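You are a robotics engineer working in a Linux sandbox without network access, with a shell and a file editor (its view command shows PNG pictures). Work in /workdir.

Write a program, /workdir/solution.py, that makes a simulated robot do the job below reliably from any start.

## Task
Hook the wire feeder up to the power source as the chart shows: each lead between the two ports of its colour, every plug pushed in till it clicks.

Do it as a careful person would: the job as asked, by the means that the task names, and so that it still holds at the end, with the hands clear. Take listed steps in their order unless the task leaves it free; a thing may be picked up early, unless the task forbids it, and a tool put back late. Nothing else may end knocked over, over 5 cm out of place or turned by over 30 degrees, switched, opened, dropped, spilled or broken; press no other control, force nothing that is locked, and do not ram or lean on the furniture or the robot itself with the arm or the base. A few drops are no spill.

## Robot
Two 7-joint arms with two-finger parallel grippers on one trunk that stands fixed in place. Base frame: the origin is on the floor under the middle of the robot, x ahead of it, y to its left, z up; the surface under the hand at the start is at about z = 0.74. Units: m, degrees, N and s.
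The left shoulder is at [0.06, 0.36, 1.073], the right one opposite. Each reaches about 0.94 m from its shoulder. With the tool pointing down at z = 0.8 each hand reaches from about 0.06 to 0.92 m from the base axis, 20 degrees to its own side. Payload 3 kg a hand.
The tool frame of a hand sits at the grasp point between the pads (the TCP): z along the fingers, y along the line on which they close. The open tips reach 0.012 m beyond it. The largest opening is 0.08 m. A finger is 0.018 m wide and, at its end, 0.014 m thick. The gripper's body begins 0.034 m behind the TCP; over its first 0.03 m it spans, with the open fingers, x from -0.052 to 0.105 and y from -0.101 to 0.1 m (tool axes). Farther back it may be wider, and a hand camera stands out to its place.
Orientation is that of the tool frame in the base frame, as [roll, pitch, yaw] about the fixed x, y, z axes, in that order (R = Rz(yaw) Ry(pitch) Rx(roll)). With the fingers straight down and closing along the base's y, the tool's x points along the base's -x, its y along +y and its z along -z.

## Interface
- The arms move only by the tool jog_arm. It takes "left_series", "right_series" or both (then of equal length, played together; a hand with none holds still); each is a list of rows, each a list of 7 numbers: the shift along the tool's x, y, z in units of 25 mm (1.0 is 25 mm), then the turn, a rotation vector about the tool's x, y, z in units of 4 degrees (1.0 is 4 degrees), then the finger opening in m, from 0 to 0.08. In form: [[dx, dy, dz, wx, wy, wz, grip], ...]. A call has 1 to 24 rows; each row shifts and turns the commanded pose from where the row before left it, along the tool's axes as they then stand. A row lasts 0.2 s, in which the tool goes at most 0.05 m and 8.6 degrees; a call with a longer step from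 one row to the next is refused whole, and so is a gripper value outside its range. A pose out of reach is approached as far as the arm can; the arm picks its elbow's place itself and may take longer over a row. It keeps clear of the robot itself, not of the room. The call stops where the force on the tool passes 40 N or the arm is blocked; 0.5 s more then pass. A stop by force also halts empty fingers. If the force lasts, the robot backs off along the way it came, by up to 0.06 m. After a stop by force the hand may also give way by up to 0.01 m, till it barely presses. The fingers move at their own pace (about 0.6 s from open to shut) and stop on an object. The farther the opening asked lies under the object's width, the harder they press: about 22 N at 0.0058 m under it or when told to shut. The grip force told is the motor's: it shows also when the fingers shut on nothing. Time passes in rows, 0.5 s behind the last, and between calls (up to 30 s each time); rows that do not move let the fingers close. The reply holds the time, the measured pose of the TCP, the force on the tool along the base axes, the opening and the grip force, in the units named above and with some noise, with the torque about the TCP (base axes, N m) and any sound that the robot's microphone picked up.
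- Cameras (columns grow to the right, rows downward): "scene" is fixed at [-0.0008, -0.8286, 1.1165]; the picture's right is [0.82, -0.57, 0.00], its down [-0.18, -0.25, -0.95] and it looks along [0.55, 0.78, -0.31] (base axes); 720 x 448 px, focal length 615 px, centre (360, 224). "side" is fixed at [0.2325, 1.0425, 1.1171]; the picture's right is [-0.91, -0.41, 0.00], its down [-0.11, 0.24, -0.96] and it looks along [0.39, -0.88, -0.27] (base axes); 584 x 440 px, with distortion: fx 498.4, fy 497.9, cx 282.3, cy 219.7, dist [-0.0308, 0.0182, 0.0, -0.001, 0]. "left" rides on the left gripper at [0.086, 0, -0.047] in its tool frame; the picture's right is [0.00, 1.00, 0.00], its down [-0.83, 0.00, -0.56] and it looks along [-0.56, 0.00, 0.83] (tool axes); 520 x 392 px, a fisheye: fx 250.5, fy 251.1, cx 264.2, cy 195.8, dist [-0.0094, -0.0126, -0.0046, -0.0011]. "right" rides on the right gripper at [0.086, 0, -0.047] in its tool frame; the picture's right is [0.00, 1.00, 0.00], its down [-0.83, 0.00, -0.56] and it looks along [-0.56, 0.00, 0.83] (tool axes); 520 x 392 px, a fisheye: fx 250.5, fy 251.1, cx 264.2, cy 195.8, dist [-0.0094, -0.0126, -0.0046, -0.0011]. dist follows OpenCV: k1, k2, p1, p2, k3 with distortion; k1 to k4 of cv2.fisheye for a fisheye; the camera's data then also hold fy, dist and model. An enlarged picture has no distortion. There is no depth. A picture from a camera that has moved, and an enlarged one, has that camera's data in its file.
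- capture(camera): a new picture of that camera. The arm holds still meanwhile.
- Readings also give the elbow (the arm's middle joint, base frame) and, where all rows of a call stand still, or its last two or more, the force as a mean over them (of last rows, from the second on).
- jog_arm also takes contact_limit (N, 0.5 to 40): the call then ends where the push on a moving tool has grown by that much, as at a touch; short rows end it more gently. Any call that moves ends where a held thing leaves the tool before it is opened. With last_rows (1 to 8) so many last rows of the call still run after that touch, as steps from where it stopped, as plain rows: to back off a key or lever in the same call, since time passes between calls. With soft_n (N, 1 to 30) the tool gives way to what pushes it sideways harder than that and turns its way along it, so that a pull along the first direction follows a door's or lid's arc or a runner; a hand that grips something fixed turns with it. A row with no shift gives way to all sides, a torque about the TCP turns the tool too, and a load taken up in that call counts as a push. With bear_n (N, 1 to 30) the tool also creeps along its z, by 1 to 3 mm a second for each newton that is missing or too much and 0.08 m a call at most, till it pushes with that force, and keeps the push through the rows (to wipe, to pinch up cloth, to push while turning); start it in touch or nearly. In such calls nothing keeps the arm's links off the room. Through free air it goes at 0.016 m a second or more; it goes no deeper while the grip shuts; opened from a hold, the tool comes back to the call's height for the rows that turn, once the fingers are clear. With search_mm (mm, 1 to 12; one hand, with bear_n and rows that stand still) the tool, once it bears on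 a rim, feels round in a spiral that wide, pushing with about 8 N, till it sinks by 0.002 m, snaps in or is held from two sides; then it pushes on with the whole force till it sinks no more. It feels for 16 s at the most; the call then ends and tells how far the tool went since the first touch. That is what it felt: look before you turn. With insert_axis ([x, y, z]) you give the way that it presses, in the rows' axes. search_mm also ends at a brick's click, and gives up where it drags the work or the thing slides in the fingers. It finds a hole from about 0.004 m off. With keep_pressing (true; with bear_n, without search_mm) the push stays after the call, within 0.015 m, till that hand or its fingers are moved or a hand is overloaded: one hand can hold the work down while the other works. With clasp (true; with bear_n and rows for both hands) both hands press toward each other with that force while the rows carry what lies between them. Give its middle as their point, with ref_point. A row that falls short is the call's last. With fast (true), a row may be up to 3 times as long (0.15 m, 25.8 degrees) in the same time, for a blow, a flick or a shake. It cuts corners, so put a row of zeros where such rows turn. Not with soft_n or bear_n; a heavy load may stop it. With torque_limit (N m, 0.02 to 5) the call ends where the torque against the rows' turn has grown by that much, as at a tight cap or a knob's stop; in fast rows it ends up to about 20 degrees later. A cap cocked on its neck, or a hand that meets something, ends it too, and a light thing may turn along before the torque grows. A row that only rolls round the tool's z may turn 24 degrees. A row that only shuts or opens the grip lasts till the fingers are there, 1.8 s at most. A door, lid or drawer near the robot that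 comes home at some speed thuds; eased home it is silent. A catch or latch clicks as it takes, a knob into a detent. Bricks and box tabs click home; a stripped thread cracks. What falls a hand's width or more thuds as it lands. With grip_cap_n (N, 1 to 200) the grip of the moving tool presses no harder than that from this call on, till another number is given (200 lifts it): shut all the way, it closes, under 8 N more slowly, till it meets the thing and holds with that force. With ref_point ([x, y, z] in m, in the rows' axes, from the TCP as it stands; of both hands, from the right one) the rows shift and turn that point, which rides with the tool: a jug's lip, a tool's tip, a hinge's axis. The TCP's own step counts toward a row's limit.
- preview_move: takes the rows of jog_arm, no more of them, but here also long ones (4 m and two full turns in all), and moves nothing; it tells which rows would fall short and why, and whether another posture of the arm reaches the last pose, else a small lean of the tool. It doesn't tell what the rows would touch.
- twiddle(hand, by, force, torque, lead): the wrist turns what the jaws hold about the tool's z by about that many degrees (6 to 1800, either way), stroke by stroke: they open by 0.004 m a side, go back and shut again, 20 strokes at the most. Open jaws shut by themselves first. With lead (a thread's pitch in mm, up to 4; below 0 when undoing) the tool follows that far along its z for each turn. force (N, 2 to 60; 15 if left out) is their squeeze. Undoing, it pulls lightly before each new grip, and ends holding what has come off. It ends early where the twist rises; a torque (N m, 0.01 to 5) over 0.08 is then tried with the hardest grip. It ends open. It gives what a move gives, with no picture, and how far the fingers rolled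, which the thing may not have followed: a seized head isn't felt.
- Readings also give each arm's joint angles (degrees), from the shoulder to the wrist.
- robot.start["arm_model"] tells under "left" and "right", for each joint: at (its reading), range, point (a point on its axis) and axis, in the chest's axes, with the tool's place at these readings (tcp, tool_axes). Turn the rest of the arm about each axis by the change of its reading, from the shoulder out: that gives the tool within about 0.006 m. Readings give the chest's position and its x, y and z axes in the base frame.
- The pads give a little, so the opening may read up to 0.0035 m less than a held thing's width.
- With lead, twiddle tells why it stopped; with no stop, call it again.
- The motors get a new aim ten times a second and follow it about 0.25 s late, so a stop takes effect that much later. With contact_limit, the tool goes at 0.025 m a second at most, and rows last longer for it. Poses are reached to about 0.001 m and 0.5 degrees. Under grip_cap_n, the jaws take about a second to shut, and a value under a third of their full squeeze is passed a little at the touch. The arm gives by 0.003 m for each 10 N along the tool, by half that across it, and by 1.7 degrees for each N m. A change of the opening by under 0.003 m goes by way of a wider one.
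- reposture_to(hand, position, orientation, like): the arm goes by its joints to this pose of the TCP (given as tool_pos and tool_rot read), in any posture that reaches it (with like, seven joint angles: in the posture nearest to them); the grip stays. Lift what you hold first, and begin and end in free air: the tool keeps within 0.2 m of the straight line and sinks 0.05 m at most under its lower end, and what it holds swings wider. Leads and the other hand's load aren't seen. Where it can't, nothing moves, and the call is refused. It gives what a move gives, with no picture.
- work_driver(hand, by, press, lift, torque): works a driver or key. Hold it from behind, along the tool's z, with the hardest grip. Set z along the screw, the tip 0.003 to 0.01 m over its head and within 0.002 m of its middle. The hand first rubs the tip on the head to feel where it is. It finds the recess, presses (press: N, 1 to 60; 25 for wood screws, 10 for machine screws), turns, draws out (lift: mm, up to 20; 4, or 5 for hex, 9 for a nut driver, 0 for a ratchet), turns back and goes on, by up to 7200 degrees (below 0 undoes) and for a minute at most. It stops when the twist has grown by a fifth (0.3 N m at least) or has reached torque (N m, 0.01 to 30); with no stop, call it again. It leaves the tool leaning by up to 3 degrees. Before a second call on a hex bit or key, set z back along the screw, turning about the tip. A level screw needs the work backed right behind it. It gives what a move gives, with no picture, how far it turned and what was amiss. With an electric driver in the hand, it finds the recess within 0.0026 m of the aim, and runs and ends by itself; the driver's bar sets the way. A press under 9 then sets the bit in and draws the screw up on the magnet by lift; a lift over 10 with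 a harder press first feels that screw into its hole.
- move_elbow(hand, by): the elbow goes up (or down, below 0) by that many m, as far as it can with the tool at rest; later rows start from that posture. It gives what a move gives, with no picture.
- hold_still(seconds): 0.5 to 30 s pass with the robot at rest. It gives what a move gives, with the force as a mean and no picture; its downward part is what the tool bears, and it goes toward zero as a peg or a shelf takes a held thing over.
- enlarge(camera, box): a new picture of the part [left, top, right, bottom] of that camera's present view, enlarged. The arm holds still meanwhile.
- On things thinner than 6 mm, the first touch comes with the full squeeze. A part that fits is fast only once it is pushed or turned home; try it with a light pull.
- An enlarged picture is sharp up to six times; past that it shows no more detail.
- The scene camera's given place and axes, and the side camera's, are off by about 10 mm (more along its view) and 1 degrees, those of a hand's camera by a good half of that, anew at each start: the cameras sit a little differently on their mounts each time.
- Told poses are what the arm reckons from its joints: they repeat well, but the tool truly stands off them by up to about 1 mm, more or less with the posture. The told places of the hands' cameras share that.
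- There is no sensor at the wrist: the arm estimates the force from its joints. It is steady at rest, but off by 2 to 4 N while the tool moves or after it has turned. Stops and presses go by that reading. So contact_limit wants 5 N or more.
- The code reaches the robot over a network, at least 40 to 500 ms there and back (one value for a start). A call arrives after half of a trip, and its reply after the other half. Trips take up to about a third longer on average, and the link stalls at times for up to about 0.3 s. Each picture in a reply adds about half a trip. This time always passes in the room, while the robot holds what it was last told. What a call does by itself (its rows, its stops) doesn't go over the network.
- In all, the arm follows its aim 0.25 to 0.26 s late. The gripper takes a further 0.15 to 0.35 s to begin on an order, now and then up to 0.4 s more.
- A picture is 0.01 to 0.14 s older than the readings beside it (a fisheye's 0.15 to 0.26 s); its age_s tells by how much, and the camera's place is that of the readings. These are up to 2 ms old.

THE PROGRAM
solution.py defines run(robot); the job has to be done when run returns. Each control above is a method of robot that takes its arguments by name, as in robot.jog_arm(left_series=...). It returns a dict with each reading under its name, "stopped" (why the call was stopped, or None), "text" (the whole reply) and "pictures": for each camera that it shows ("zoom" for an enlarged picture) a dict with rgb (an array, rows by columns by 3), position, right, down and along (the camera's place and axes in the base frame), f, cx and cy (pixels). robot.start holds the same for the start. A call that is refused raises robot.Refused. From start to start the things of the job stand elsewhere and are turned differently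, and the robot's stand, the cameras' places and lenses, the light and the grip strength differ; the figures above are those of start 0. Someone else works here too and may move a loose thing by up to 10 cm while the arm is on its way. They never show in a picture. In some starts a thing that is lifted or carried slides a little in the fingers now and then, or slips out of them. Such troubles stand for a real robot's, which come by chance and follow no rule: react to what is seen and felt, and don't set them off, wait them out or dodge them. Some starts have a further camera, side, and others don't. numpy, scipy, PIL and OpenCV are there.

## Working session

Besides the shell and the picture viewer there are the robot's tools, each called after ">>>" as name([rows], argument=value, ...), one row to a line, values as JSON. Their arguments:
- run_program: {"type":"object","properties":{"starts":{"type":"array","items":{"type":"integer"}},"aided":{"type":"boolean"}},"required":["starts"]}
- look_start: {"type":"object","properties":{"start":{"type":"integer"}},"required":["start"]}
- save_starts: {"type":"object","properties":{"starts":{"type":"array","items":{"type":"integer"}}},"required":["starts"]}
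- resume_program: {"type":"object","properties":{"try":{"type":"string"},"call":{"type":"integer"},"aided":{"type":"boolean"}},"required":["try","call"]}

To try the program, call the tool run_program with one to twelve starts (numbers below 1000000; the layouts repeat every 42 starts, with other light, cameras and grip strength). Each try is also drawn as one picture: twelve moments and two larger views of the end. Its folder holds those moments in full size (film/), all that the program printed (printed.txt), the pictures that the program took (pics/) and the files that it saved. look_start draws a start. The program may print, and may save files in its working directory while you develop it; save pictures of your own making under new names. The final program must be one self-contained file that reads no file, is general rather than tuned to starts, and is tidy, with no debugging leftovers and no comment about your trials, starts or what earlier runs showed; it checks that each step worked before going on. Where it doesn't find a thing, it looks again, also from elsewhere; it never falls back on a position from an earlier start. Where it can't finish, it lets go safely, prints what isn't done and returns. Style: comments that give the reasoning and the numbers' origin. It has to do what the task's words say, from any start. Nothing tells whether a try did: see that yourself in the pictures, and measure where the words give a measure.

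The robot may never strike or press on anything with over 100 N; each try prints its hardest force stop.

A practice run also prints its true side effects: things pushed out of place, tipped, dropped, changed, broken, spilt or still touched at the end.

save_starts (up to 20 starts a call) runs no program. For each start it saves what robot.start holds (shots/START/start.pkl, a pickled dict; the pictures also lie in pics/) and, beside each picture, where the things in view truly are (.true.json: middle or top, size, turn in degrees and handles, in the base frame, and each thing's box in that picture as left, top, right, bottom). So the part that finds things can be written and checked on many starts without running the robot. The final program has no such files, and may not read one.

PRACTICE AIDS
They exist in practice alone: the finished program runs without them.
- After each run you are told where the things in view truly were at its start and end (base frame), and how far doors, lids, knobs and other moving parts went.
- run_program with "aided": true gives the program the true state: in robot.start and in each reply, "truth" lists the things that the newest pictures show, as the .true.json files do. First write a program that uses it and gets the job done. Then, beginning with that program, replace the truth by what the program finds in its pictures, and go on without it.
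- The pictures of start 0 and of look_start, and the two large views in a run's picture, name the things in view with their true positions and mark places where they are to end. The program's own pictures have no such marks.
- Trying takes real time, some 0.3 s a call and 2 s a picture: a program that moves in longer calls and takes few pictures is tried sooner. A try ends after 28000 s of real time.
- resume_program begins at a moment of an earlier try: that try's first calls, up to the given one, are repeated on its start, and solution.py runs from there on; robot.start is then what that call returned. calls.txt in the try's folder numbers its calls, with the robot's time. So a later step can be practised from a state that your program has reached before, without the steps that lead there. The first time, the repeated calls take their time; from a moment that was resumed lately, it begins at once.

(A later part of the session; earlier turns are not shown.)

View /workdir/runs/018_start20/film.png

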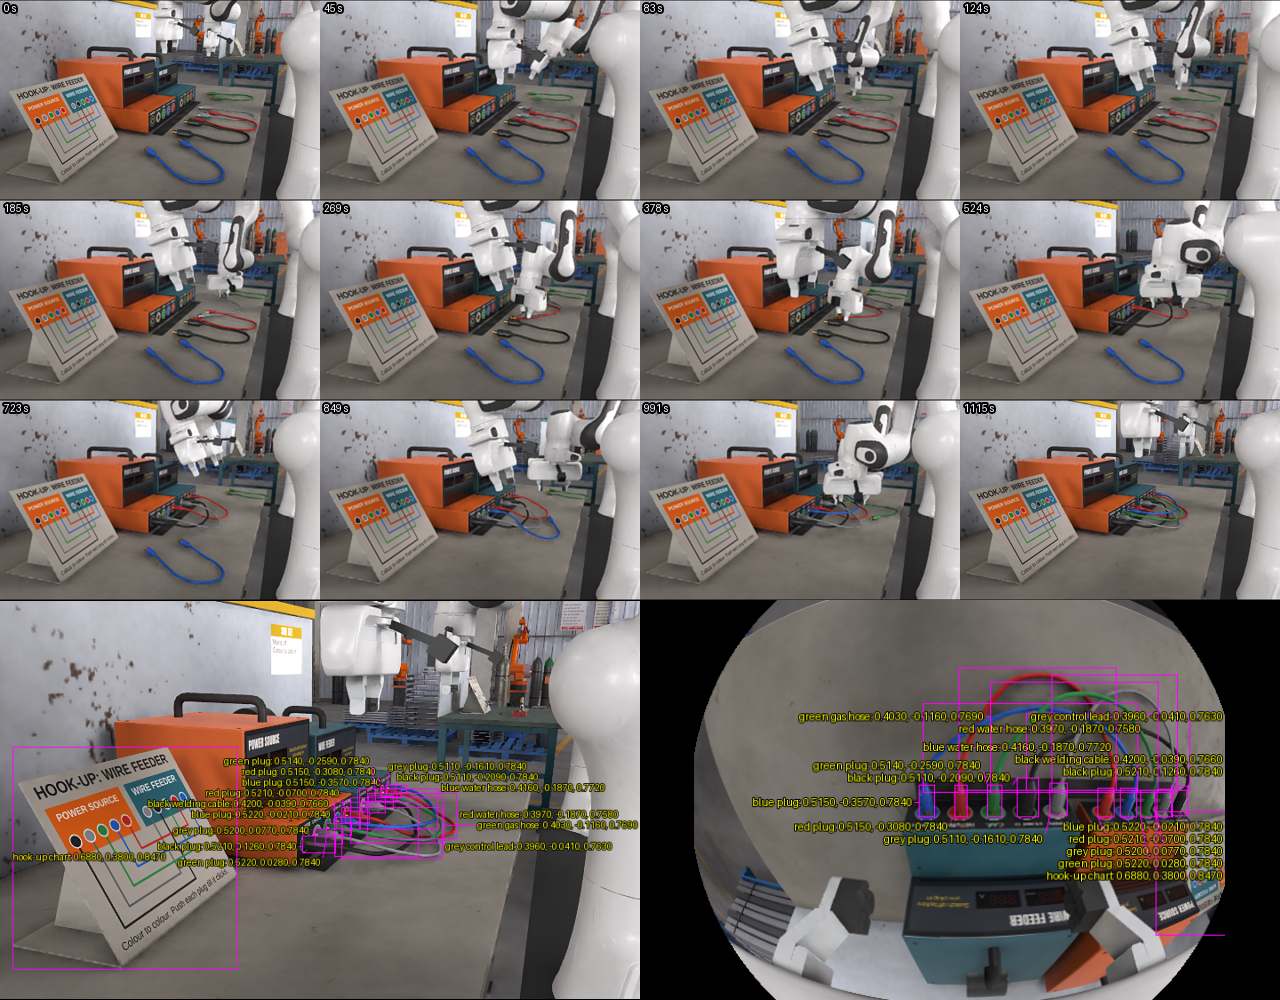

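>>> run_program(starts=[32,33,34,35,36,37,38,39,40,41], aided=false)

```text
start 32: the program ran to its end; ended at 832 s after 570 calls; force stops 0; side effects: none; picture: runs/019_start32/film.png
truly, at the start (base frame, m): blue water hose middle [0.395, 0.255, 0.745]; blue plug middle [0.538, 0.293, 0.749], turned -100.0 degrees; blue plug middle [0.517, 0.171, 0.749], turned -100.0 degrees; black welding cable middle [0.418, 0.067, 0.746]; black plug middle [0.556, 0.121, 0.752], turned -93.0 degrees; black plug middle [0.548, -0.003, 0.752], turned -93.0 degrees; red water hose middle [0.428, -0.199, 0.745]; red plug middle [0.562, -0.134, 0.749], turned -89.0 degrees; red plug middle [0.564, -0.258, 0.749], turned -89.0 degrees; grey control lead middle [0.371, -0.343, 0.745]; grey plug middle [0.465, -0.231, 0.751], turned -66.0 degrees; grey plug middle [0.516, -0.344, 0.751], turned -66.0 degrees; green gas hose middle [0.363, -0.475, 0.746]; green plug middle [0.511, -0.456, 0.749], turned -102.0 degrees; green plug middle [0.475, -0.561, 0.749], turned -104.0 degrees; power source middle [0.83, 0.034, 0.886], turned -87.0 degrees
truly, at the end (base frame, m): blue water hose middle [0.507, -0.19, 0.772]; blue plug middle [0.623, -0.027, 0.784], turned -86.0 degrees; blue plug middle [0.6, -0.359, 0.784], turned -91.0 degrees; black welding cable middle [0.507, -0.046, 0.763]; black plug middle [0.611, 0.12, 0.784], turned -87.0 degrees; black plug middle [0.598, -0.212, 0.784], turned -91.0 degrees; red water hose middle [0.491, -0.189, 0.759]; red plug middle [0.626, -0.075, 0.784], turned -87.0 degrees; red plug middle [0.601, -0.31, 0.784], turned -91.0 degrees; grey control lead middle [0.486, -0.046, 0.762]; grey plug middle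 [0.614, 0.071, 0.784], turned -87.0 degrees; grey plug middle [0.598, -0.163, 0.784], turned -91.0 degrees; green gas hose middle [0.494, -0.12, 0.769]; green plug middle [0.62, 0.022, 0.784], turned -87.0 degrees; green plug middle [0.6, -0.262, 0.784], turned -91.0 degrees
All ten plugs have clicked into the ports of their colours.

start 33: the program ran to its end; ended at 973 s after 545 calls; force stops 0; side effects: none; picture: runs/019_start33/film.png
truly, at the start (base frame, m): blue water hose middle [0.405, 0.259, 0.745]; blue plug middle [0.549, 0.294, 0.749], turned -101.0 degrees; blue plug middle [0.525, 0.172, 0.749], turned -101.0 degrees; black welding cable middle [0.398, 0.117, 0.746]; black plug middle [0.546, 0.113, 0.752], turned -117.0 degrees; black plug middle [0.49, 0.002, 0.752], turned -117.0 degrees; red water hose middle [0.472, -0.128, 0.746]; red plug middle [0.611, -0.083, 0.749], turned -95.0 degrees; red plug middle [0.601, -0.206, 0.749], turned -98.0 degrees; grey control lead middle [0.402, -0.231, 0.745]; grey plug middle [0.526, -0.152, 0.751], turned -83.0 degrees; grey plug middle [0.539, -0.275, 0.751], turned -84.0 degrees; green gas hose middle [0.398, -0.426, 0.745]; green plug middle [0.545, -0.426, 0.749], turned -115.0 degrees; green plug middle [0.493, -0.538, 0.749], turned -115.0 degrees; wire feeder middle [0.865, -0.273, 0.866], turned -94.0 degrees
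truly, at the end (base frame, m): blue water hose middle [0.56, -0.184, 0.772]; blue plug middle [0.686, -0.027, 0.784], turned -87.0 degrees; blue plug middle [0.648, -0.355, 0.784], turned -94.0 degrees; black welding cable middle [0.564, -0.041, 0.762]; black plug middle [0.674, 0.119, 0.784], turned -87.0 degrees; black plug middle [0.655, -0.208, 0.784], turned -95.0 degrees; red water hose middle [0.547, -0.183, 0.759]; red plug middle [0.688, -0.076, 0.784], turned -87.0 degrees; red plug middle [0.652, -0.306, 0.784], turned -94.0 degrees; grey control lead middle [0.546, -0.041, 0.763]; grey plug middle [0.677, 0.07, 0.784], turned -87.0 degrees; grey plug middle [0.659, -0.159, 0.784], turned -94.0 degrees; green gas hose middle [0.551, -0.113, 0.77]; green plug middle [0.682, 0.022, 0.784], turned -87.0 degrees; green plug middle [0.654, -0.257, 0.784], turned -94.0 degrees
All ten plugs have clicked into the ports of their colours.

start 34: the program ran to its end; ended at 862 s after 508 calls; force stops 0; side effects: none; picture: runs/019_start34/film.png
truly, at the start (base frame, m): blue water hose middle [0.474, 0.353, 0.745]; blue plug middle [0.619, 0.382, 0.749], turned -104.0 degrees; blue plug middle [0.59, 0.261, 0.749], turned -104.0 degrees; black welding cable middle [0.425, 0.089, 0.746]; black plug middle [0.552, 0.164, 0.752], turned -84.0 degrees; black plug middle [0.565, 0.041, 0.752], turned -84.0 degrees; red water hose middle [0.476, -0.07, 0.745]; red plug middle [0.61, -0.008, 0.749], turned -90.0 degrees; red plug middle [0.61, -0.132, 0.749], turned -90.0 degrees; grey control lead middle [0.441, -0.255, 0.745]; grey plug middle [0.565, -0.184, 0.751], turned -91.0 degrees; grey plug middle [0.578, -0.309, 0.751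], turned -85.0 degrees; green gas hose middle [0.366, -0.259, 0.744]; green plug middle [0.516, -0.252, 0.749], turned -107.0 degrees; green plug middle [0.465, -0.363, 0.749], turned -115.0 degrees; power source middle [0.875, 0.069, 0.886], turned -90.0 degrees
truly, at the end (base frame, m): blue water hose middle [0.559, -0.143, 0.771]; blue plug middle [0.665, 0.02, 0.784], turned -90.0 degrees; blue plug middle [0.665, -0.307, 0.784], turned -90.0 degrees; black welding cable middle [0.561, 0.004, 0.765]; black plug middle [0.661, 0.167, 0.784], turned -89.0 degrees; black plug middle [0.661, -0.16, 0.784], turned -91.0 degrees; red water hose middle [0.542, -0.144, 0.758]; red plug middle [0.665, -0.029, 0.784], turned -90.0 degrees; red plug middle [0.665, -0.258, 0.784], turned -90.0 degrees; grey control lead middle [0.54, 0.002, 0.763]; grey plug middle [0.661, 0.118, 0.784], turned -90.0 degrees; grey plug middle [0.661, -0.111, 0.784], turned -90.0 degrees; green gas hose middle [0.547, -0.072, 0.769]; green plug middle [0.664, 0.069, 0.784], turned -90.0 degrees; green plug middle [0.664, -0.209, 0.784], turned -90.0 degrees
All ten plugs have clicked into the ports of their colours.

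start 35: the program ran to its end; ended at 859 s after 566 calls; force stops 0; side effects: none; picture: runs/019_start35/film.png
truly, at the start (base frame, m): blue water hose middle [0.489, 0.304, 0.745]; blue plug middle [0.629, 0.354, 0.749], turned -95.0 degrees; blue plug middle [0.618, 0.231, 0.749], turned -95.0 degrees; black welding cable middle [0.435, 0.116, 0.746]; black plug middle [0.571, 0.174, 0.752], turned -92.0 degrees; black plug middle [0.567, 0.05, 0.752], turned -92.0 degrees; red water hose middle [0.428, -0.097, 0.746]; red plug middle [0.553, -0.015, 0.749], turned -82.0 degrees; red plug middle [0.569, -0.138, 0.749], turned -83.0 degrees; grey control lead middle [0.4, -0.141, 0.745]; grey plug middle [0.522, -0.066, 0.751], turned -82.0 degrees; grey plug middle [0.54, -0.189, 0.751], turned -82.0 degrees; green gas hose middle [0.535, -0.484, 0.745]; green plug middle [0.66, -0.406, 0.749], turned -83.0 degrees; green plug middle [0.675, -0.529, 0.749], turned -83.0 degrees; power source middle [0.887, 0.08, 0.886], turned -89.0 degrees
truly, at the end (base frame, m): blue water hose middle [0.567, -0.139, 0.772]; blue plug middle [0.678, 0.026, 0.784], turned -88.0 degrees; blue plug middle [0.665, -0.307, 0.784], turned -90.0 degrees; black welding cable middle [0.569, 0.007, 0.764]; black plug middle [0.671, 0.173, 0.784], turned -88.0 degrees; black plug middle [0.661, -0.16, 0.784], turned -91.0 degrees; red water hose middle [0.55, -0.139, 0.759]; red plug middle [0.679, -0.022, 0.784], turned -89.0 degrees; red plug middle [0.665, -0.258, 0.784], turned -90.0 degrees; grey control lead middle [0.546, 0.006, 0.762]; grey plug middle [0.672, 0.124, 0.784], turned -88.0 degrees; grey plug middle [0.661, -0.111, 0.784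], turned -90.0 degrees; green gas hose middle [0.555, -0.068, 0.769]; green plug middle [0.676, 0.075, 0.784], turned -88.0 degrees; green plug middle [0.664, -0.209, 0.784], turned -90.0 degrees
All ten plugs have clicked into the ports of their colours.

start 36: the program ran to its end; ended at 1367 s after 825 calls; force stops 0; side effects: none; picture: runs/019_start36/film.png
truly, at the start (base frame, m): blue water hose middle [0.506, 0.152, 0.745]; blue plug middle [0.637, 0.223, 0.749], turned -87.0 degrees; blue plug middle [0.644, 0.099, 0.749], turned -86.0 degrees; black welding cable middle [0.494, 0.121, 0.748]; black plug middle [0.629, 0.182, 0.752], turned -90.0 degrees; black plug middle [0.627, 0.058, 0.752], turned -91.0 degrees; red water hose middle [0.513, -0.079, 0.746]; red plug middle [0.641, -0.005, 0.749], turned -85.0 degrees; red plug middle [0.652, -0.128, 0.749], turned -85.0 degrees; grey control lead middle [0.498, -0.152, 0.745]; grey plug middle [0.617, -0.069, 0.751], turned -81.0 degrees; grey plug middle [0.637, -0.191, 0.751], turned -81.0 degrees; green gas hose middle [0.534, -0.387, 0.745]; green plug middle [0.68, -0.403, 0.749], turned -121.0 degrees; green plug middle [0.617, -0.509, 0.749], turned -121.0 degrees; wire feeder middle [0.925, -0.209, 0.866], turned -90.0 degrees
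truly, at the end (base frame, m): blue water hose middle [0.605, -0.136, 0.767]; blue plug middle [0.703, 0.019, 0.784], turned -88.0 degrees; blue plug middle [0.715, -0.307, 0.784], turned -90.0 degrees; black welding cable middle [0.604, 0.004, 0.764]; black plug middle [0.694, 0.166, 0.784], turned -88.0 degrees; black plug middle [0.711, -0.16, 0.784], turned -91.0 degrees; red water hose middle [0.623, -0.119, 0.774]; red plug middle [0.704, -0.029, 0.784], turned -89.0 degrees; red plug middle [0.715, -0.258, 0.784], turned -90.0 degrees; grey control lead middle [0.63, 0.028, 0.771]; grey plug middle [0.696, 0.117, 0.784], turned 92.0 degrees; grey plug middle [0.711, -0.111, 0.784], turned 90.0 degrees; green gas hose middle [0.592, -0.076, 0.764]; green plug middle [0.7, 0.069, 0.784], turned -88.0 degrees; green plug middle [0.714, -0.209, 0.784], turned -90.0 degrees
All ten plugs have clicked into the ports of their colours.

start 37: the program ran to its end; ended at 932 s after 589 calls; force stops 0; side effects: none; picture: runs/019_start37/film.png
truly, at the start (base frame, m): blue water hose middle [0.334, 0.364, 0.744]; blue plug middle [0.476, 0.406, 0.749], turned -98.0 degrees; blue plug middle [0.458, 0.283, 0.749], turned -98.0 degrees; black welding cable middle [0.299, -0.025, 0.741]; black plug middle [0.394, 0.089, 0.752], turned -65.0 degrees; black plug middle [0.446, -0.025, 0.753], turned -63.0 degrees; red water hose middle [0.408, -0.004, 0.745]; red plug middle [0.539, 0.065, 0.749], turned -87.0 degrees; red plug middle [0.545, -0.059, 0.749], turned -87.0 degrees; grey control lead middle [0.383, -0.212, 0.745]; grey plug middle [0.501, -0.127, 0.751], turned -79.0 degrees; grey plug middle [0.523, -0.249, 0.751],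 turned -79.0 degrees; green gas hose middle [0.494, -0.405, 0.745]; green plug middle [0.628, -0.344, 0.749], turned -91.0 degrees; green plug middle [0.627, -0.468, 0.749], turned -91.0 degrees; power source middle [0.84, 0.126, 0.886], turned -90.0 degrees
truly, at the end (base frame, m): blue water hose middle [0.519, -0.087, 0.772]; blue plug middle [0.63, 0.078, 0.784], turned -90.0 degrees; blue plug middle [0.615, -0.257, 0.784], turned -90.0 degrees; black welding cable middle [0.522, 0.059, 0.765]; black plug middle [0.626, 0.224, 0.784], turned -90.0 degrees; black plug middle [0.611, -0.11, 0.784], turned -91.0 degrees; red water hose middle [0.501, -0.087, 0.758]; red plug middle [0.629, 0.029, 0.784], turned -90.0 degrees; red plug middle [0.615, -0.208, 0.784], turned -90.0 degrees; grey control lead middle [0.499, 0.059, 0.763]; grey plug middle [0.626, 0.176, 0.784], turned -90.0 degrees; grey plug middle [0.611, -0.061, 0.784], turned -90.0 degrees; green gas hose middle [0.506, -0.015, 0.769]; green plug middle [0.629, 0.127, 0.784], turned -90.0 degrees; green plug middle [0.614, -0.159, 0.784], turned -90.0 degrees
All ten plugs have clicked into the ports of their colours.

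start 38: the program ran to its end; ended at 1001 s after 549 calls; force stops 0; side effects: none; picture: runs/019_start38/film.png
truly, at the start (base frame, m): blue water hose middle [0.44, 0.317, 0.745]; blue plug middle [0.582, 0.357, 0.749], turned -99.0 degrees; blue plug middle [0.562, 0.234, 0.749], turned -99.0 degrees; black welding cable middle [0.387, 0.002, 0.748]; black plug middle [0.518, 0.039, 0.752], turned -104.0 degrees; black plug middle [0.518, -0.089, 0.752], turned -106.0 degrees; red water hose middle [0.425, -0.069, 0.747]; red plug middle [0.56, -0.007, 0.749], turned -90.0 degrees; red plug middle [0.561, -0.128, 0.749], turned -91.0 degrees; grey control lead middle [0.385, -0.185, 0.745]; grey plug middle [0.526, -0.185, 0.751], turned -115.0 degrees; grey plug middle [0.483, -0.295, 0.751], turned -117.0 degrees; green gas hose middle [0.41, -0.347, 0.745]; green plug middle [0.556, -0.364, 0.749], turned -122.0 degrees; green plug middle [0.491, -0.47, 0.749], turned -122.0 degrees; power source middle [0.861, 0.08, 0.886], turned -87.0 degrees
truly, at the end (base frame, m): blue water hose middle [0.529, -0.139, 0.773]; blue plug middle [0.653, 0.021, 0.784], turned -87.0 degrees; blue plug middle [0.615, -0.307, 0.784], turned -90.0 degrees; black welding cable middle [0.528, 0.006, 0.763]; black plug middle [0.642, 0.168, 0.784], turned -87.0 degrees; black plug middle [0.611, -0.16, 0.784], turned -91.0 degrees; red water hose middle [0.513, -0.137, 0.759]; red plug middle [0.656, -0.028, 0.784], turned -87.0 degrees; red plug middle [0.615, -0.258, 0.784], turned -90.0 degrees; grey control lead middle [0.507, 0.008, 0.762]; grey plug middle [0.645, 0.119, 0.784], turned -87.0 degrees; grey plug middle [0.611, -0.111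, 0.784], turned -90.0 degrees; green gas hose middle [0.516, -0.067, 0.769]; green plug middle [0.65, 0.07, 0.784], turned -87.0 degrees; green plug middle [0.614, -0.209, 0.784], turned -91.0 degrees
All ten plugs have clicked into the ports of their colours.

start 39: the program ran to its end; ended at 858 s after 582 calls; force stops 0; side effects: none; picture: runs/019_start39/film.png
truly, at the start (base frame, m): blue water hose middle [0.3, 0.259, 0.745]; blue plug middle [0.385, 0.379, 0.749], turned -62.0 degrees; blue plug middle [0.449, 0.272, 0.749], turned -60.0 degrees; black welding cable middle [0.253, 0.201, 0.748]; black plug middle [0.404, 0.201, 0.752], turned -112.0 degrees; black plug middle [0.348, 0.093, 0.752], turned -117.0 degrees; red water hose middle [0.321, -0.041, 0.745]; red plug middle [0.446, 0.038, 0.749], turned -83.0 degrees; red plug middle [0.462, -0.085, 0.749], turned -83.0 degrees; grey control lead middle [0.27, -0.176, 0.745]; grey plug middle [0.414, -0.154, 0.751], turned -107.0 degrees; grey plug middle [0.379, -0.273, 0.751], turned -106.0 degrees; green gas hose middle [0.351, -0.406, 0.745]; green plug middle [0.484, -0.344, 0.749], turned -90.0 degrees; green plug middle [0.484, -0.468, 0.749], turned -90.0 degrees; power source middle [0.726, 0.132, 0.886], turned -88.0 degrees
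truly, at the end (base frame, m): blue water hose middle [0.425, -0.095, 0.77]; blue plug middle [0.519, 0.074, 0.784], turned -87.0 degrees; blue plug middle [0.54, -0.259, 0.784], turned -92.0 degrees; black welding cable middle [0.426, 0.052, 0.766]; black plug middle [0.509, 0.221, 0.784], turned -88.0 degrees; black plug middle [0.541, -0.111, 0.784], turned -93.0 degrees; red water hose middle [0.409, -0.098, 0.758]; red plug middle [0.521, 0.025, 0.784], turned -88.0 degrees; red plug middle [0.541, -0.21, 0.784], turned -92.0 degrees; grey control lead middle [0.406, 0.046, 0.764]; grey plug middle [0.511, 0.172, 0.784], turned -88.0 degrees; grey plug middle [0.542, -0.063, 0.784], turned -92.0 degrees; green gas hose middle [0.413, -0.024, 0.768]; green plug middle [0.516, 0.123, 0.784], turned -88.0 degrees; green plug middle [0.542, -0.161, 0.784], turned -92.0 degrees
All ten plugs have clicked into the ports of their colours.

start 40: the program ran to its end; ended at 881 s after 544 calls; force stops 0; side effects: none; picture: runs/019_start40/film.png
truly, at the start (base frame, m): blue water hose middle [0.437, 0.316, 0.745]; blue plug middle [0.512, 0.444, 0.749], turned -55.0 degrees; blue plug middle [0.583, 0.343, 0.749], turned -55.0 degrees; black welding cable middle [0.496, 0.19, 0.746]; black plug middle [0.624, 0.265, 0.752], turned -84.0 degrees; black plug middle [0.636, 0.141, 0.752], turned -84.0 degrees; red water hose middle [0.485, 0.026, 0.746]; red plug middle [0.621, 0.09, 0.749], turned -89.0 degrees; red plug middle [0.617, -0.034, 0.749], turned -92.0 degrees; grey control lead middle [0.445, -0.031, 0.745]; grey plug middle [0.584, 0.013, 0.751], turned -97.0 degrees; grey plug middle [0.567, -0.11, 0.751], turned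 -98.0 degrees; green gas hose middle [0.459, -0.327, 0.745]; green plug middle [0.6, -0.285, 0.749], turned -98.0 degrees; green plug middle [0.582, -0.408, 0.749], turned -98.0 degrees; power source middle [0.939, 0.189, 0.886], turned -86.0 degrees
truly, at the end (base frame, m): blue water hose middle [0.624, -0.038, 0.771]; blue plug middle [0.732, 0.127, 0.784], turned -86.0 degrees; blue plug middle [0.727, -0.206, 0.784], turned -93.0 degrees; black welding cable middle [0.625, 0.107, 0.765]; black plug middle [0.719, 0.273, 0.784], turned -86.0 degrees; black plug middle [0.731, -0.059, 0.784], turned -94.0 degrees; red water hose middle [0.61, -0.039, 0.758]; red plug middle [0.735, 0.078, 0.784], turned -86.0 degrees; red plug middle [0.729, -0.157, 0.784], turned -93.0 degrees; grey control lead middle [0.607, 0.103, 0.764]; grey plug middle [0.722, 0.225, 0.784], turned -86.0 degrees; grey plug middle [0.733, -0.01, 0.784], turned -93.0 degrees; green gas hose middle [0.613, 0.031, 0.769]; green plug middle [0.728, 0.176, 0.784], turned -86.0 degrees; green plug middle [0.731, -0.108, 0.784], turned -93.0 degrees
All ten plugs have clicked into the ports of their colours.

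start 41: the program ran to its end; ended at 842 s after 549 calls; force stops 0; side effects: none; picture: runs/019_start41/film.png
truly, at the start (base frame, m): blue water hose middle [0.343, 0.306, 0.745]; blue plug middle [0.485, 0.349, 0.749], turned -98.0 degrees; blue plug middle [0.468, 0.226, 0.749], turned -98.0 degrees; black welding cable middle [0.352, 0.115, 0.746]; black plug middle [0.485, 0.179, 0.752], turned -89.0 degrees; black plug middle [0.487, 0.055, 0.752], turned -89.0 degrees; red water hose middle [0.393, -0.041, 0.745]; red plug middle [0.531, 0.011, 0.749], turned -94.0 degrees; red plug middle [0.522, -0.113, 0.749], turned -94.0 degrees; grey control lead middle [0.422, -0.25, 0.745]; grey plug middle [0.554, -0.189, 0.751], turned -91.0 degrees; grey plug middle [0.553, -0.313, 0.751], turned -91.0 degrees; green gas hose middle [0.476, -0.501, 0.745]; green plug middle [0.581, -0.398, 0.749], turned -70.0 degrees; green plug middle [0.623, -0.515, 0.749], turned -70.0 degrees; wire feeder middle [0.825, -0.209, 0.866], turned -90.0 degrees
truly, at the end (base frame, m): blue water hose middle [0.515, -0.146, 0.771]; blue plug middle [0.631, 0.017, 0.784], turned -82.0 degrees; blue plug middle [0.615, -0.307, 0.784], turned -90.0 degrees; black welding cable middle [0.506, -0.004, 0.762]; black plug middle [0.606, 0.162, 0.784], turned -82.0 degrees; black plug middle [0.611, -0.16, 0.784], turned -90.0 degrees; red water hose middle [0.503, -0.146, 0.759]; red plug middle [0.639, -0.031, 0.784], turned -82.0 degrees; red plug middle [0.615, -0.258, 0.784], turned -90.0 degrees; grey control lead middle [0.49, -0.005, 0.763]; grey plug middle [0.613, 0.113, 0.784], turned -81.0 degrees; grey plug middle [0.611, -0.111,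 0.784], turned -90.0 degrees; green gas hose middle [0.5, -0.077, 0.769]; green plug middle [0.623, 0.065, 0.784], turned -82.0 degrees; green plug middle [0.614, -0.209, 0.784], turned -90.0 degrees
All ten plugs have clicked into the ports of their colours.
```

View /workdir/runs/019_start36/film.png

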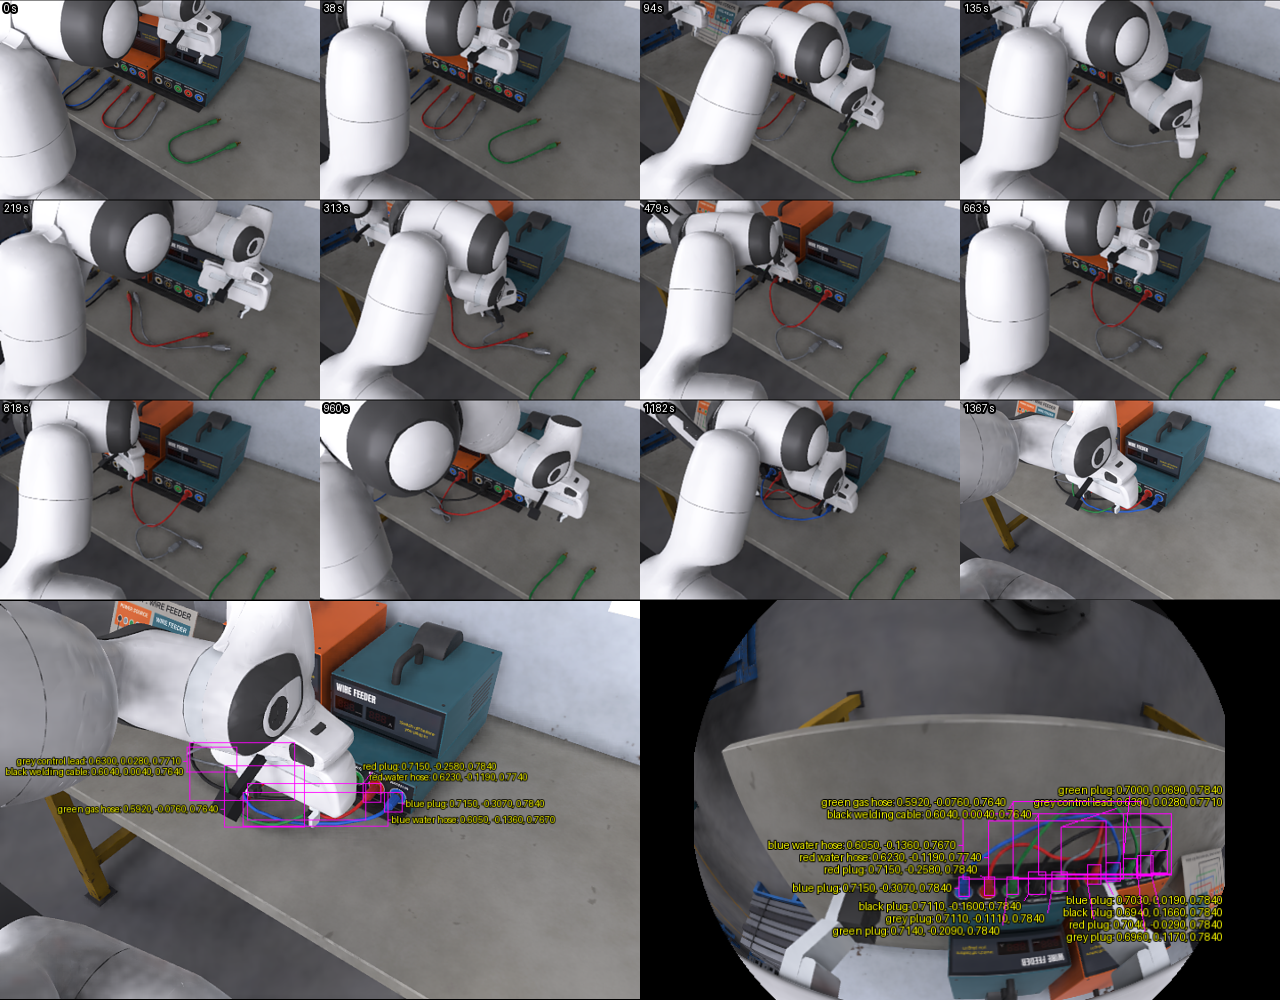

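```bash
cd /workdir; head -40 runs/019_start36/calls.txt; ls runs/019_start36/pics | head; ls runs/019_start36/pics | wc -l; ls runs/019_start36/film; cat runs/019_start36/printed.txt; cmp solution.py runs/019_start36/solution.py && echo same
```

```text
1 2.6 s jog_arm
2 2.8 s capture
3 3.0 s capture
4 6.8 s jog_arm
5 6.9 s capture
6 10.4 s jog_arm
7 10.6 s capture
8 13.9 s jog_arm
9 14.0 s capture
10 17.0 s jog_arm
11 17.1 s capture
12 19.0 s jog_arm
13 19.2 s capture
14 22.3 s jog_arm
15 22.4 s capture
16 25.7 s jog_arm
17 25.9 s capture
18 29.4 s jog_arm
19 29.5 s capture
20 32.5 s jog_arm
21 32.6 s capture
22 34.5 s jog_arm
23 34.7 s capture
24 38.5 s jog_arm
25 38.6 s capture
26 38.9 s capture
27 41.5 s jog_arm
28 41.6 s capture
29 41.9 s capture
30 47.5 s jog_arm
31 47.6 s preview_move
32 49.3 s jog_arm
33 49.4 s enlarge
34 51.2 s jog_arm
35 51.3 s enlarge
36 53.0 s jog_arm
37 57.7 s jog_arm
38 58.9 s jog_arm
39 62.2 s jog_arm
40 63.4 s jog_arm
000_left.json
000_left.png
000_right.json
000_right.png
000_scene.json
000_scene.png
000_side.json
000_side.png
002_left.json
002_left.png
460
00_0s.png
01_38s.png
02_94s.png
03_135s.png
04_219s.png
05_313s.png
06_479s.png
07_663s.png
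08_818s.png
09_960s.png
10_1182s.png
11_1367s.png
All ten plugs have clicked into the ports of their colours.
same
```

```bash
cd /workdir; sed -n 1,420p solution.py
```

```text
"""Hook the wire feeder up to the power source: five leads, each between the two ports of its colour.

1. The ports' white outlines, seen from several sides, give the ports' places and colours and
   calibrate the two hand cameras.
2. Before every move the leads are traced anew and one move is planned: a plug is pushed into its
   port, or first put where it is out of the way or within reach. So what slips or is moved is
   simply found again.
3. A held plug is measured in front of its port by both hands' cameras, felt into the bore and
   pushed till it clicks.
4. At the end, and whenever a plug is heard to pop out, all ten ports are inspected.

Lengths are in m, angles in degrees, forces in N. End 0 of a lead belongs to the left machine,
end 1 to the right one. A hand's pose is (x, y, z, yaw, lean, roll), see `hand_axes`.
"""
from collections import Counter, namedtuple
from itertools import combinations, product, takewhile

import cv2
import numpy as np
from scipy import ndimage
from scipy.optimize import least_squares, linear_sum_assignment
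from scipy.spatial.transform import Rotation

HANDS = ("left", "right")
OTHER = {"left": "right", "right": "left"}
SIDE = {"left": 1.0, "right": -1.0}
LEVEL, UP = np.eye(3)[:2], np.eye(3)[2]
COLOURS = ("black", "grey", "green", "blue", "red")

BENCH_Z = 0.74        # as specified; the calibration refines it
# The machines' dimensions, measured in calibrated pictures.
PORT_HEIGHT = 0.045   # bore axis over the bench
PORT_PITCH = 0.049
RING_RADIUS = 0.0190  # outer edge of the white outline round each port
BAND_RADIUS = 0.0155  # middle of the coloured band inside it
MACHINE_WIDTH = 0.264


# ---------------------------------------------------------------- geometry and pictures

def direction(yaw, pitch):
    """Unit vector at this yaw and pitch (degrees)."""
    yaw, pitch = np.broadcast_arrays(np.radians(yaw), np.radians(pitch))
    return np.stack([np.cos(yaw) * np.cos(pitch), np.sin(yaw) * np.cos(pitch), np.sin(pitch)], -1)


def heading(yaw):
    return direction(yaw, 0.0)


def yaw_of(vector):
    return np.degrees(np.arctan2(vector[..., 1], vector[..., 0]))


def wrap(angle):
    return (angle + 180.0) % 360.0 - 180.0


def unit(vector):
    return vector / (np.linalg.norm(vector, axis=-1, keepdims=True) + 1e-12)


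def crossings(a, b):
    """Which pieces of the line a cross which pieces of the line b, seen from above."""
    def straddles(p, q):
        start, way = q[..., None, :-1, :], np.diff(q, axis=-2)[..., None, :, :]
        off = p[..., None, :] - start
        left = way[..., 0] * off[..., 1] > way[..., 1] * off[..., 0]
        return left[..., :-1, :] != left[..., 1:, :]
    return straddles(a, b) & np.swapaxes(straddles(b, a), -1, -2)


def distances(points, line):
    """From each point to each piece of the line, seen from above."""
    way, off = np.diff(line[..., :2], axis=-2)[..., None, :, :], points[..., None, :2] - line[..., None, :-1, :2]
    share = np.clip((off * way).sum(-1) / ((way * way).sum(-1) + 1e-12), 0, 1)
    return np.linalg.norm(off - share[..., None] * way, axis=-1)


def hand_axes(yaw=0.0, lean=0.0, roll=0.0):
    """Tool axes with the fingers down, the camera trailing and the tips leant forward."""
    turn = Rotation.from_euler("ZYX", [yaw, -lean, roll], degrees=True).as_matrix()
    return turn @ np.diag([-1.0, 1.0, -1.0])


class View:
    """A hand camera's picture. `mount` is the calibrated error of the camera's told pose:
    a shift and a rotation vector, both in the camera's own axes."""

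    def __init__(self, picture, mount):
        self.picture = picture
        self.rgb = np.ascontiguousarray(picture["rgb"])
        told = np.array([picture["right"], picture["down"], picture["along"]], float)
        self.position = np.asarray(picture["position"], float) + mount[:3] @ told
        self.axes = Rotation.from_rotvec(mount[3:6]).as_matrix().T @ told
        self.focal = np.array([picture["f"], picture.get("fy", picture["f"])], float)
        self.centre = np.array([picture["cx"], picture["cy"]], float) - 0.5
        self.model = picture.get("model")
        self.dist = picture.get("dist")

    def project(self, points):
        x, y, z = np.moveaxis((points - self.position) @ self.axes.T, -1, 0)
        if self.model == "fisheye":
            r = np.hypot(x, y) + 1e-12
            t = np.minimum(np.arctan2(r, z), 1.35)  # far outside the picture the polynomial folds back
            k, t2 = self.dist, t * t
            scale = t * (1 + t2 * (k[0] + t2 * (k[1] + t2 * (k[2] + t2 * k[3])))) / r
        else:
            scale = 1.0 / np.maximum(z, 1e-4)
        return np.stack([x * scale, y * scale], -1) * self.focal + self.centre

    def sample(self, image, points):
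        """Values of `image` (same size as the picture) at these points; 0 outside it."""
        pixels = self.project(points).astype(np.float32)
        return sample_pixels(image, pixels)


def sample_pixels(image, pixels):
    flat = pixels.reshape(-1, 2).astype(np.float32)
    padded = np.zeros((-(-len(flat) // 512) * 512, 2), np.float32)  # remap wants a 2-D map
    padded[:len(flat)] = flat
    values = cv2.remap(image, padded.reshape(-1, 512, 2), None, cv2.INTER_LINEAR)
    return values.reshape(len(padded), -1)[:len(flat)].reshape(pixels.shape[:-1] + image.shape[2:])


# A plug, measured in calibrated pictures. Stations run along its axis from its middle toward
# the tip: a cone from `rear` to `neck`, the barrel on to `collar`, a metal collar on to
# `shoulder` (which meets the panel when the plug is home), then the pin on to `tip`.
Shape = namedtuple("Shape", "rear neck collar shoulder tip radius pin_radius lead_radius")
SHAPES = {colour: Shape(*np.array(millimetres) / 1000) for colour, millimetres in {
    "black": (-37, -25, 12, 19, 37, 12.2, 6.3, 4.0),
    "grey": (-31, -19, 12, 19, 31, 10.9, 7.8, 2.9),
    "green": (-32, -20, 9, 16, 32, 8.7, 3.3, 3.2),
    "blue": (-33, -21, 8, 15, 33, 9.3, 4.3, 3.3),
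    "red": (-33, -21, 8, 15, 33, 9.3, 4.3, 3.3)}.items()}
LEAD_LENGTH = 0.495  # between the two plugs' middles


class Plug:
    """A plug's middle and the unit vector toward its tip."""

    def __init__(self, colour, centre, axis):
        self.colour, self.shape = colour, SHAPES[colour]
        self.centre, self.axis = np.array(centre, float), unit(np.array(axis, float))
        self.yaw = yaw_of(self.axis)
        self.pitch = float(np.degrees(np.arcsin(self.axis[2])))

    def at(self, station):
        return self.centre + np.multiply.outer(station, self.axis)


def moved(plug, start, end):
    """A held plug after the hand has gone from one pose to the other."""
    turn = hand_axes(*end[3:]) @ hand_axes(*start[3:]).T
    return Plug(plug.colour, end[:3] + turn @ (plug.centre - start[:3]), turn @ plug.axis)


# ---------------------------------------------------------------- ports and calibration

def port_centres(panel):
    """The five bores of a panel (x, y, z of the middle one, yaw of the way in)."""
    return panel[:3] + np.arange(-2, 3)[:, None] * PORT_PITCH * heading(panel[3] + 90)


def spokes(yaw, count):
    """Unit vectors all round in the plane of a panel at this yaw."""
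    angles = np.linspace(0, 2 * np.pi, count, endpoint=False)
    return np.stack([np.cos(angles), np.sin(angles)], 1) @ [heading(yaw + 90), UP]


def log_grey(view):
    """In logs, contrast is the same at any exposure; the offset calms the grain in the dark."""
    return np.log(view.rgb.astype(np.float32).mean(2) + 8)


def rows_of_five(score, step):
    """From a map of single outlines' scores: for each yaw, the five of a panel centred on each cell."""
    for yaw in range(-24, 25):
        shifts = np.rint(port_centres(np.array([0, 0, 0, yaw]))[:, :2] / step).astype(int)
        yield yaw, np.array([np.roll(score, tuple(-shift), (0, 1)) for shift in shifts])


def find_panels(view):
    """Rough (score, panel) pairs: rows of five bright outlines on dark with a dark bore."""
    step = 0.002
    xs, ys = np.arange(0.35, 1.0, step), np.arange(-0.7, 0.7, step)  # all that the arms can reach
    grid = np.stack(np.broadcast_arrays(xs[:, None], ys[None, :], BENCH_Z + PORT_HEIGHT), -1)
    image = log_grey(view)
    bore = view.sample(image, grid)
    score = np.zeros(grid.shape[:2], np.float32)
    for out in spokes(0, 12):
        ring = view.sample(image, grid + out * (RING_RADIUS - 0.0012))
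        beyond = view.sample(image, grid + out * (RING_RADIUS + 0.0035))
        score += np.tanh((ring - np.maximum(beyond, bore - 0.2)) / 0.3) * (beyond > 0) / 12
    score = ndimage.maximum_filter(score, 3)
    best, best_yaw = np.full(score.shape, -1.0), np.zeros(score.shape)
    for yaw, row in rows_of_five(score, step):
        row = (row.mean(0) + row.min(0)) / 2
        best_yaw[row > best] = yaw
        best = np.maximum(best, row)
    found = []
    for _ in range(2):
        i, j = np.unravel_index(best.argmax(), best.shape)
        found.append((best[i, j], np.append(grid[i, j], best_yaw[i, j])))
        best[:, np.abs(ys - ys[j]) < 0.9 * MACHINE_WIDTH] = -1
    return found


def measure_ring(view, image, centre, yaw, slack):
    """Pixel of the middle of the port outline within `slack` of `centre`, or None.
    It works in the panel's plane, where the outline is a circle."""
    plane = np.array([heading(yaw + 90), UP])
    step = 0.0005
    half, reach = 46, int(slack / step)
    span = np.arange(-half - reach, half + reach + 1) * step
    flat = np.stack(np.meshgrid(span, span), -1)
    patch = view.sample(image, centre + flat @ plane)
    radius = np.linalg.norm(flat, axis=-1)[reach:-reach, reach:-reach] - RING_RADIUS
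    edge = -radius * np.exp(-(radius / 0.0016) ** 2) / (radius + RING_RADIUS + 1e-4)
    match = cv2.matchTemplate(patch, edge.astype(np.float32), cv2.TM_CCORR)
    centre = centre + (np.array(cv2.minMaxLoc(match)[3]) - reach) * step @ plane
    # Harmonics 0 and 2 of the edge's radius take up errors of scale and slant; 1 is the offset.
    angles = np.linspace(0, 2 * np.pi, 72, endpoint=False)
    basis = np.stack([np.ones(72), np.cos(angles), np.sin(angles),
                      np.cos(2 * angles), np.sin(2 * angles)], 1)
    radii = RING_RADIUS + np.linspace(-0.003, 0.003, 61)
    for _ in range(2):
        cuts = view.sample(image, centre + radii[None, :, None] * spokes(yaw, 72)[:, None])
        fall = -ndimage.gaussian_filter1d(cuts, 4, axis=1, order=1, mode="nearest")
        at = radii[fall.argmax(1)]
        strong = (np.ptp(cuts, axis=1) > 0.3) & (fall.max(1) > 0.01) & (cuts.min(1) > 2)
        good = strong
        for limit in (0.0015, 0.0008, 0.0005, 0.0005):
            if good.sum() < 50:
                return None
            fit = np.linalg.lstsq(basis[good], at[good], rcond=None)[0]
            good = strong & (np.abs(basis @ fit - at) < limit)
        centre = centre + fit[1:3] @ plane
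    return view.project(centre) if good.sum() >= 62 else None  # a partly hidden outline would be biased


def adjust(shots, panels, mounts):
    """Fit both panels and both camera mounts to the outlines in `shots` (hand, picture).
    Returns the panels, the mounts and the sightings (hand, picture, panel, port, pixel)."""
    def unpack(x):
        return ([np.array([*x[3 * m:3 * m + 2], x[6], x[3 * m + 2]]) for m in (0, 1)],
                {"left": x[7:13], "right": x[13:19]})

    def misfit(x):
        panels, mounts = unpack(x)
        centres = np.array([port_centres(panel) for panel in panels])
        pixels = {id(picture): View(picture, mounts[hand]).project(centres) for hand, picture in shots}
        errors = [(pixels[id(picture)][m, k] - pixel) / 0.4 for _, picture, m, k, pixel in sightings]
        # The mounts are specified to be off by some 6 mm, more along the view, and 0.6 degrees.
        doubt = [0.006, 0.006, 0.012, 0.011, 0.011, 0.011]
        return np.concatenate(errors + [mounts[hand] / doubt for hand in HANDS])

    for slack in (0.018, 0.008):  # under half the ports' pitch, so that none is taken for its neighbour
        sightings = []
        for hand, picture in shots:
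            view = View(picture, mounts[hand])
            image = log_grey(view)
            for m, panel in enumerate(panels):
                for k, centre in enumerate(port_centres(panel)):
                    pixel = measure_ring(view, image, centre, panel[3], slack)
                    if pixel is not None:
                        sightings.append((hand, picture, m, k, pixel))
        x = np.concatenate([panels[0][[0, 1, 3]], panels[1][[0, 1, 3]], panels[0][2:3],
                            mounts["left"], mounts["right"]])
        panels, mounts = unpack(least_squares(misfit, x, loss="soft_l1", x_scale="jac").x)
    sightings = [s for s in sightings if np.linalg.norm(
        View(s[1], mounts[s[0]]).project(port_centres(panels[s[2]])[s[3]]) - s[4]) < 2]
    return panels, mounts, sightings


# ---------------------------------------------------------------- finding the leads

# Colours as log ratios to the bench's (brightness, blue/red, green/magenta), which cancels
# exposure and colour cast: mean and spread, measured in the hand cameras' pictures.
TO_RATIOS = np.float32([[1 / 3, -1, -0.5], [1 / 3, 0, 1], [1 / 3, 1, -0.5]])
PAINTS = {
    "bench": ((-0.10, 0.00, 0.00), (0.28, 0.030, 0.03)),
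    "black": ((-0.85, 0.06, -0.02), (0.30, 0.035, 0.03)),
    "grey": ((0.05, 0.135, -0.02), (0.28, 0.035, 0.03)),
    "green": ((-0.45, 0.29, 0.56), (0.35, 0.100, 0.16)),
    "blue": ((-0.30, 1.15, -0.05), (0.35, 0.300, 0.06)),
    "red": ((-0.50, -0.98, -0.48), (0.35, 0.250, 0.14)),
    "brass": ((-0.50, -0.65, 0.16), (0.50, 0.180, 0.07))}
LINKS = 28  # straight pieces in which a cable is traced
SURE = 0.6  # a lead in plain view scores 0.7 to 0.9, one with a hidden plug less than this


class Sight(View):
    """A view with each pixel's probability of showing each paint. `bench_logs` is the bench's
    colour to this camera, for a picture that shows too little of it."""

    def __init__(self, picture, mount, tool, gap, site, bench_logs):
        super().__init__(picture, mount)
        self.tool, self.gap = tool, gap
        logs = np.log(cv2.GaussianBlur(self.rgb.astype(np.float32), (0, 0), 0.7) + 8)
        bench = site.grid(0.01, (-0.32, -0.06), 0.7, 0.0)
        bench = bench[self.weight(bench) > 0]
        self.bench_logs = np.median(self.sample(logs, bench), axis=0) if len(bench) > 100 else bench_logs
        self.ratios = (logs - self.bench_logs) @ TO_RATIOS
        odds = {name: np.exp(-0.5 * (((self.ratios - np.float32(mean)) / np.float32(spread)) ** 2).sum(2))
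                for name, (mean, spread) in PAINTS.items()}
        total = sum(odds.values()) + 0.003  # the odds that it is none of these
        self.paint = {name: value / total for name, value in odds.items()}
        # Where blue blurs into the bench it passes through the grey lead's colour.
        self.paint["grey"] *= 1 - cv2.dilate(self.paint["blue"], np.ones((5, 5)))
        self.smooth = {}

    def blurred(self, pixels):
        """The ratios blurred by about that many pixels, and by how many exactly."""
        sigma = 1.4 ** round(np.log(max(pixels, 0.7)) / np.log(1.4))
        if sigma not in self.smooth:
            self.smooth[sigma] = cv2.GaussianBlur(self.ratios, (0, 0), sigma)
        return self.smooth[sigma], sigma

    def weight(self, points):
        """How well these points are seen: 0 outside the picture and behind the hand itself."""
        rays = points - self.position
        distance = np.linalg.norm(rays, axis=-1)
        pixels = self.project(points)
        inside = np.all((pixels > 0) & (pixels < np.array(self.rgb.shape[1::-1]) - 1), axis=-1)
        axes = hand_axes(*self.tool[3:])
        eye, local = (self.position - self.tool[:3]) @ axes, rays @ axes
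        share = (0.01 - eye[0]) / np.minimum(local[..., 0], -1e-6)  # of the way, at the fingers
        y, z = eye[1] + share * local[..., 1], eye[2] + share * local[..., 2]
        finger = (np.abs(np.abs(y) - self.gap / 2 - 0.012) < 0.016) & (z < 0.015)
        hidden = (share < 1) & (finger | (z < -0.028))
        return (inside & ~hidden & (rays @ self.axes[2] > 0.54 * distance)) / distance ** 4


def seen(sights, paint, points):
    """Probability of `paint` at these points, averaged over the sights that show them."""
    weights = np.array([sight.weight(points) for sight in sights])
    values = np.array([sight.sample(sight.paint[paint], points) for sight in sights])
    return (weights * values).sum(0) / (weights.sum(0) + 1e-6)


def painted(sights, plug):
    """How much of this plug's body shows its paint."""
    body = plug.at(np.linspace(plug.shape.rear + 0.003, plug.shape.collar - 0.003, 8))
    return float(np.mean([sight.sample(sight.paint[plug.colour], body) for sight in sights]))


def plug_template(colour):
    """What a plug shows from above, as (paint, value without it, value with it, points)."""
    s = SHAPES[colour]
    barrel = np.linspace(s.neck + 0.002, s.collar - 0.002, 5)
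    tail = s.rear - np.array([0.003, 0.009, 0.015])
    beside = [(t, side * (s.radius + 0.005)) for t in barrel[::2] for side in (-1, 1)]
    beside += [(t, side * 0.010) for t in tail[:2] for side in (-1, 1)]
    beside += [(s.tip + 0.007, side) for side in (-0.004, 0, 0.004)]
    return [(colour, 0.0, 1.0, [(t, side * s.radius) for t in barrel for side in (-0.65, 0, 0.65)]),
            ("grey" if colour == "grey" else "brass", 0.3, 1.0,
             [(t, 0) for t in np.linspace(s.shoulder + 0.003, s.tip - 0.003, 3)]),
            (colour, 0.4, 1.0, [(t, 0) for t in tail]),
            (colour, 1.0, 0.25, beside)]


def find_plugs(sights, colour, site):
    """(score, plug) pairs of what may be loose plugs, best first; 1 is a perfect match."""
    step, axes = 0.003, heading(np.arange(0, 360, 6))
    frames = np.stack([axes, np.cross(UP, axes)], 1)[..., :2]
    matches = []
    for raised in (0.001, 0.012, 0.024):  # a plug may lie on other leads
        grid = site.grid(step, (site.edge - site.mid[0] - 0.03, 0.2), 0.72, SHAPES[colour].radius + raised)
        maps = {paint: seen(sights, paint, grid).astype(np.float32) for paint in (colour, "brass")}
        blob = (ndimage.gaussian_filter(maps[colour], 0.004 / step) > 0.45) & (site.room(grid) > 0.005)
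        cells = np.argwhere(blob & (grid[..., 0] > site.edge))
        if len(cells):
            scores = 1 - 4 * raised
            for paint, without, present, points in plug_template(colour):
                pixels = np.float32(cells)[:, None, None] + np.float32(np.array(points) @ frames / step)
                share = sample_pixels(maps[paint], pixels[..., ::-1]).mean(-1)
                scores = scores * (without + (present - without) * share)
            matches += zip(scores.max(1), grid[tuple(cells.T)], axes[scores.argmax(1)])
    found = []
    for score, centre, axis in sorted(matches, key=lambda match: -match[0]):
        if score < 0.2 or len(found) == 10:
            break
        if all(np.linalg.norm((centre - plug.centre)[:2]) > 0.018 for _, plug in found):
            found.append((float(score), Plug(colour, centre, axis)))
    return found


def hanging_plugs(sights, colour, site):
    """A plug that hangs off the bench can't be made out, so one is assumed, with a low score,
    wherever the cable crosses the edge."""
    inset = np.array([0.015, 0, 0])
    row = site.grid(0.002, site.edge - site.mid[0] + np.array([0, 0.001]), 0.72, SHAPES[colour].lead_radius)[0]
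    patches, count = ndimage.label(seen(sights, colour, row + inset) > 0.5)
    return [(0.15, Plug(colour, row[patches == k + 1].mean(0) + [SHAPES[colour].rear, 0, 0], -inset))
            for k in range(min(count, 3))]


def trace(sights, first, ends, site):
    """Follow the cable from the plug `first`: a beam search in space for a smooth line of the
    right length that has the lead's paint, with none on either side, and if possible arrives at
    one of `ends` (score, plug). Returns the share seen, the points and the end arrived at."""
    shape = first.shape
    step, floor = (LEAD_LENGTH + 2 * shape.rear) / LINKS, site.bench + shape.lead_radius
    turns, tilts = np.radians(np.meshgrid([-36, -24, -14, -6, 0, 6, 14, 24, 36], [-14, 0, 14])).reshape(2, -1)
    paths, score, shown = first.at(shape.rear)[None, None], np.zeros(1), np.zeros(1)
    yaw, pitch = np.radians([first.yaw + 180]), np.radians([-first.pitch])
    for left in range(LINKS - 2, -1, -1):
        parent = np.repeat(np.arange(len(paths)), len(turns))
        bend = np.tile(turns ** 2 + tilts ** 2, len(paths))
        yaw, pitch = (yaw[:, None] + turns).ravel(), (pitch[:, None] + tilts).ravel()
        start = paths[parent, -1]
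        overhang = np.maximum(site.edge - start[:, 0], 0)
        pitch = np.maximum(pitch, np.arcsin(np.clip((floor - 0.8 * overhang - start[:, 2]) / step, -1, 1)))
        way = direction(np.degrees(yaw), np.degrees(pitch))
        point, side = start + step * way, np.cross(UP, way) * (shape.lead_radius + 0.003)
        values = seen(sights, first.colour, np.array([point, start + step / 2 * way, point + side, point - side]))
        ridge = values[:2].mean(0) - 0.6 * values[2:].mean(0)
        ridge = np.where(overhang > 0, 0.3 + 0.7 * ridge, ridge)  # the floor looks like the grey or black lead
        ridge = np.where(site.room(point) > 0, ridge, -1)
```

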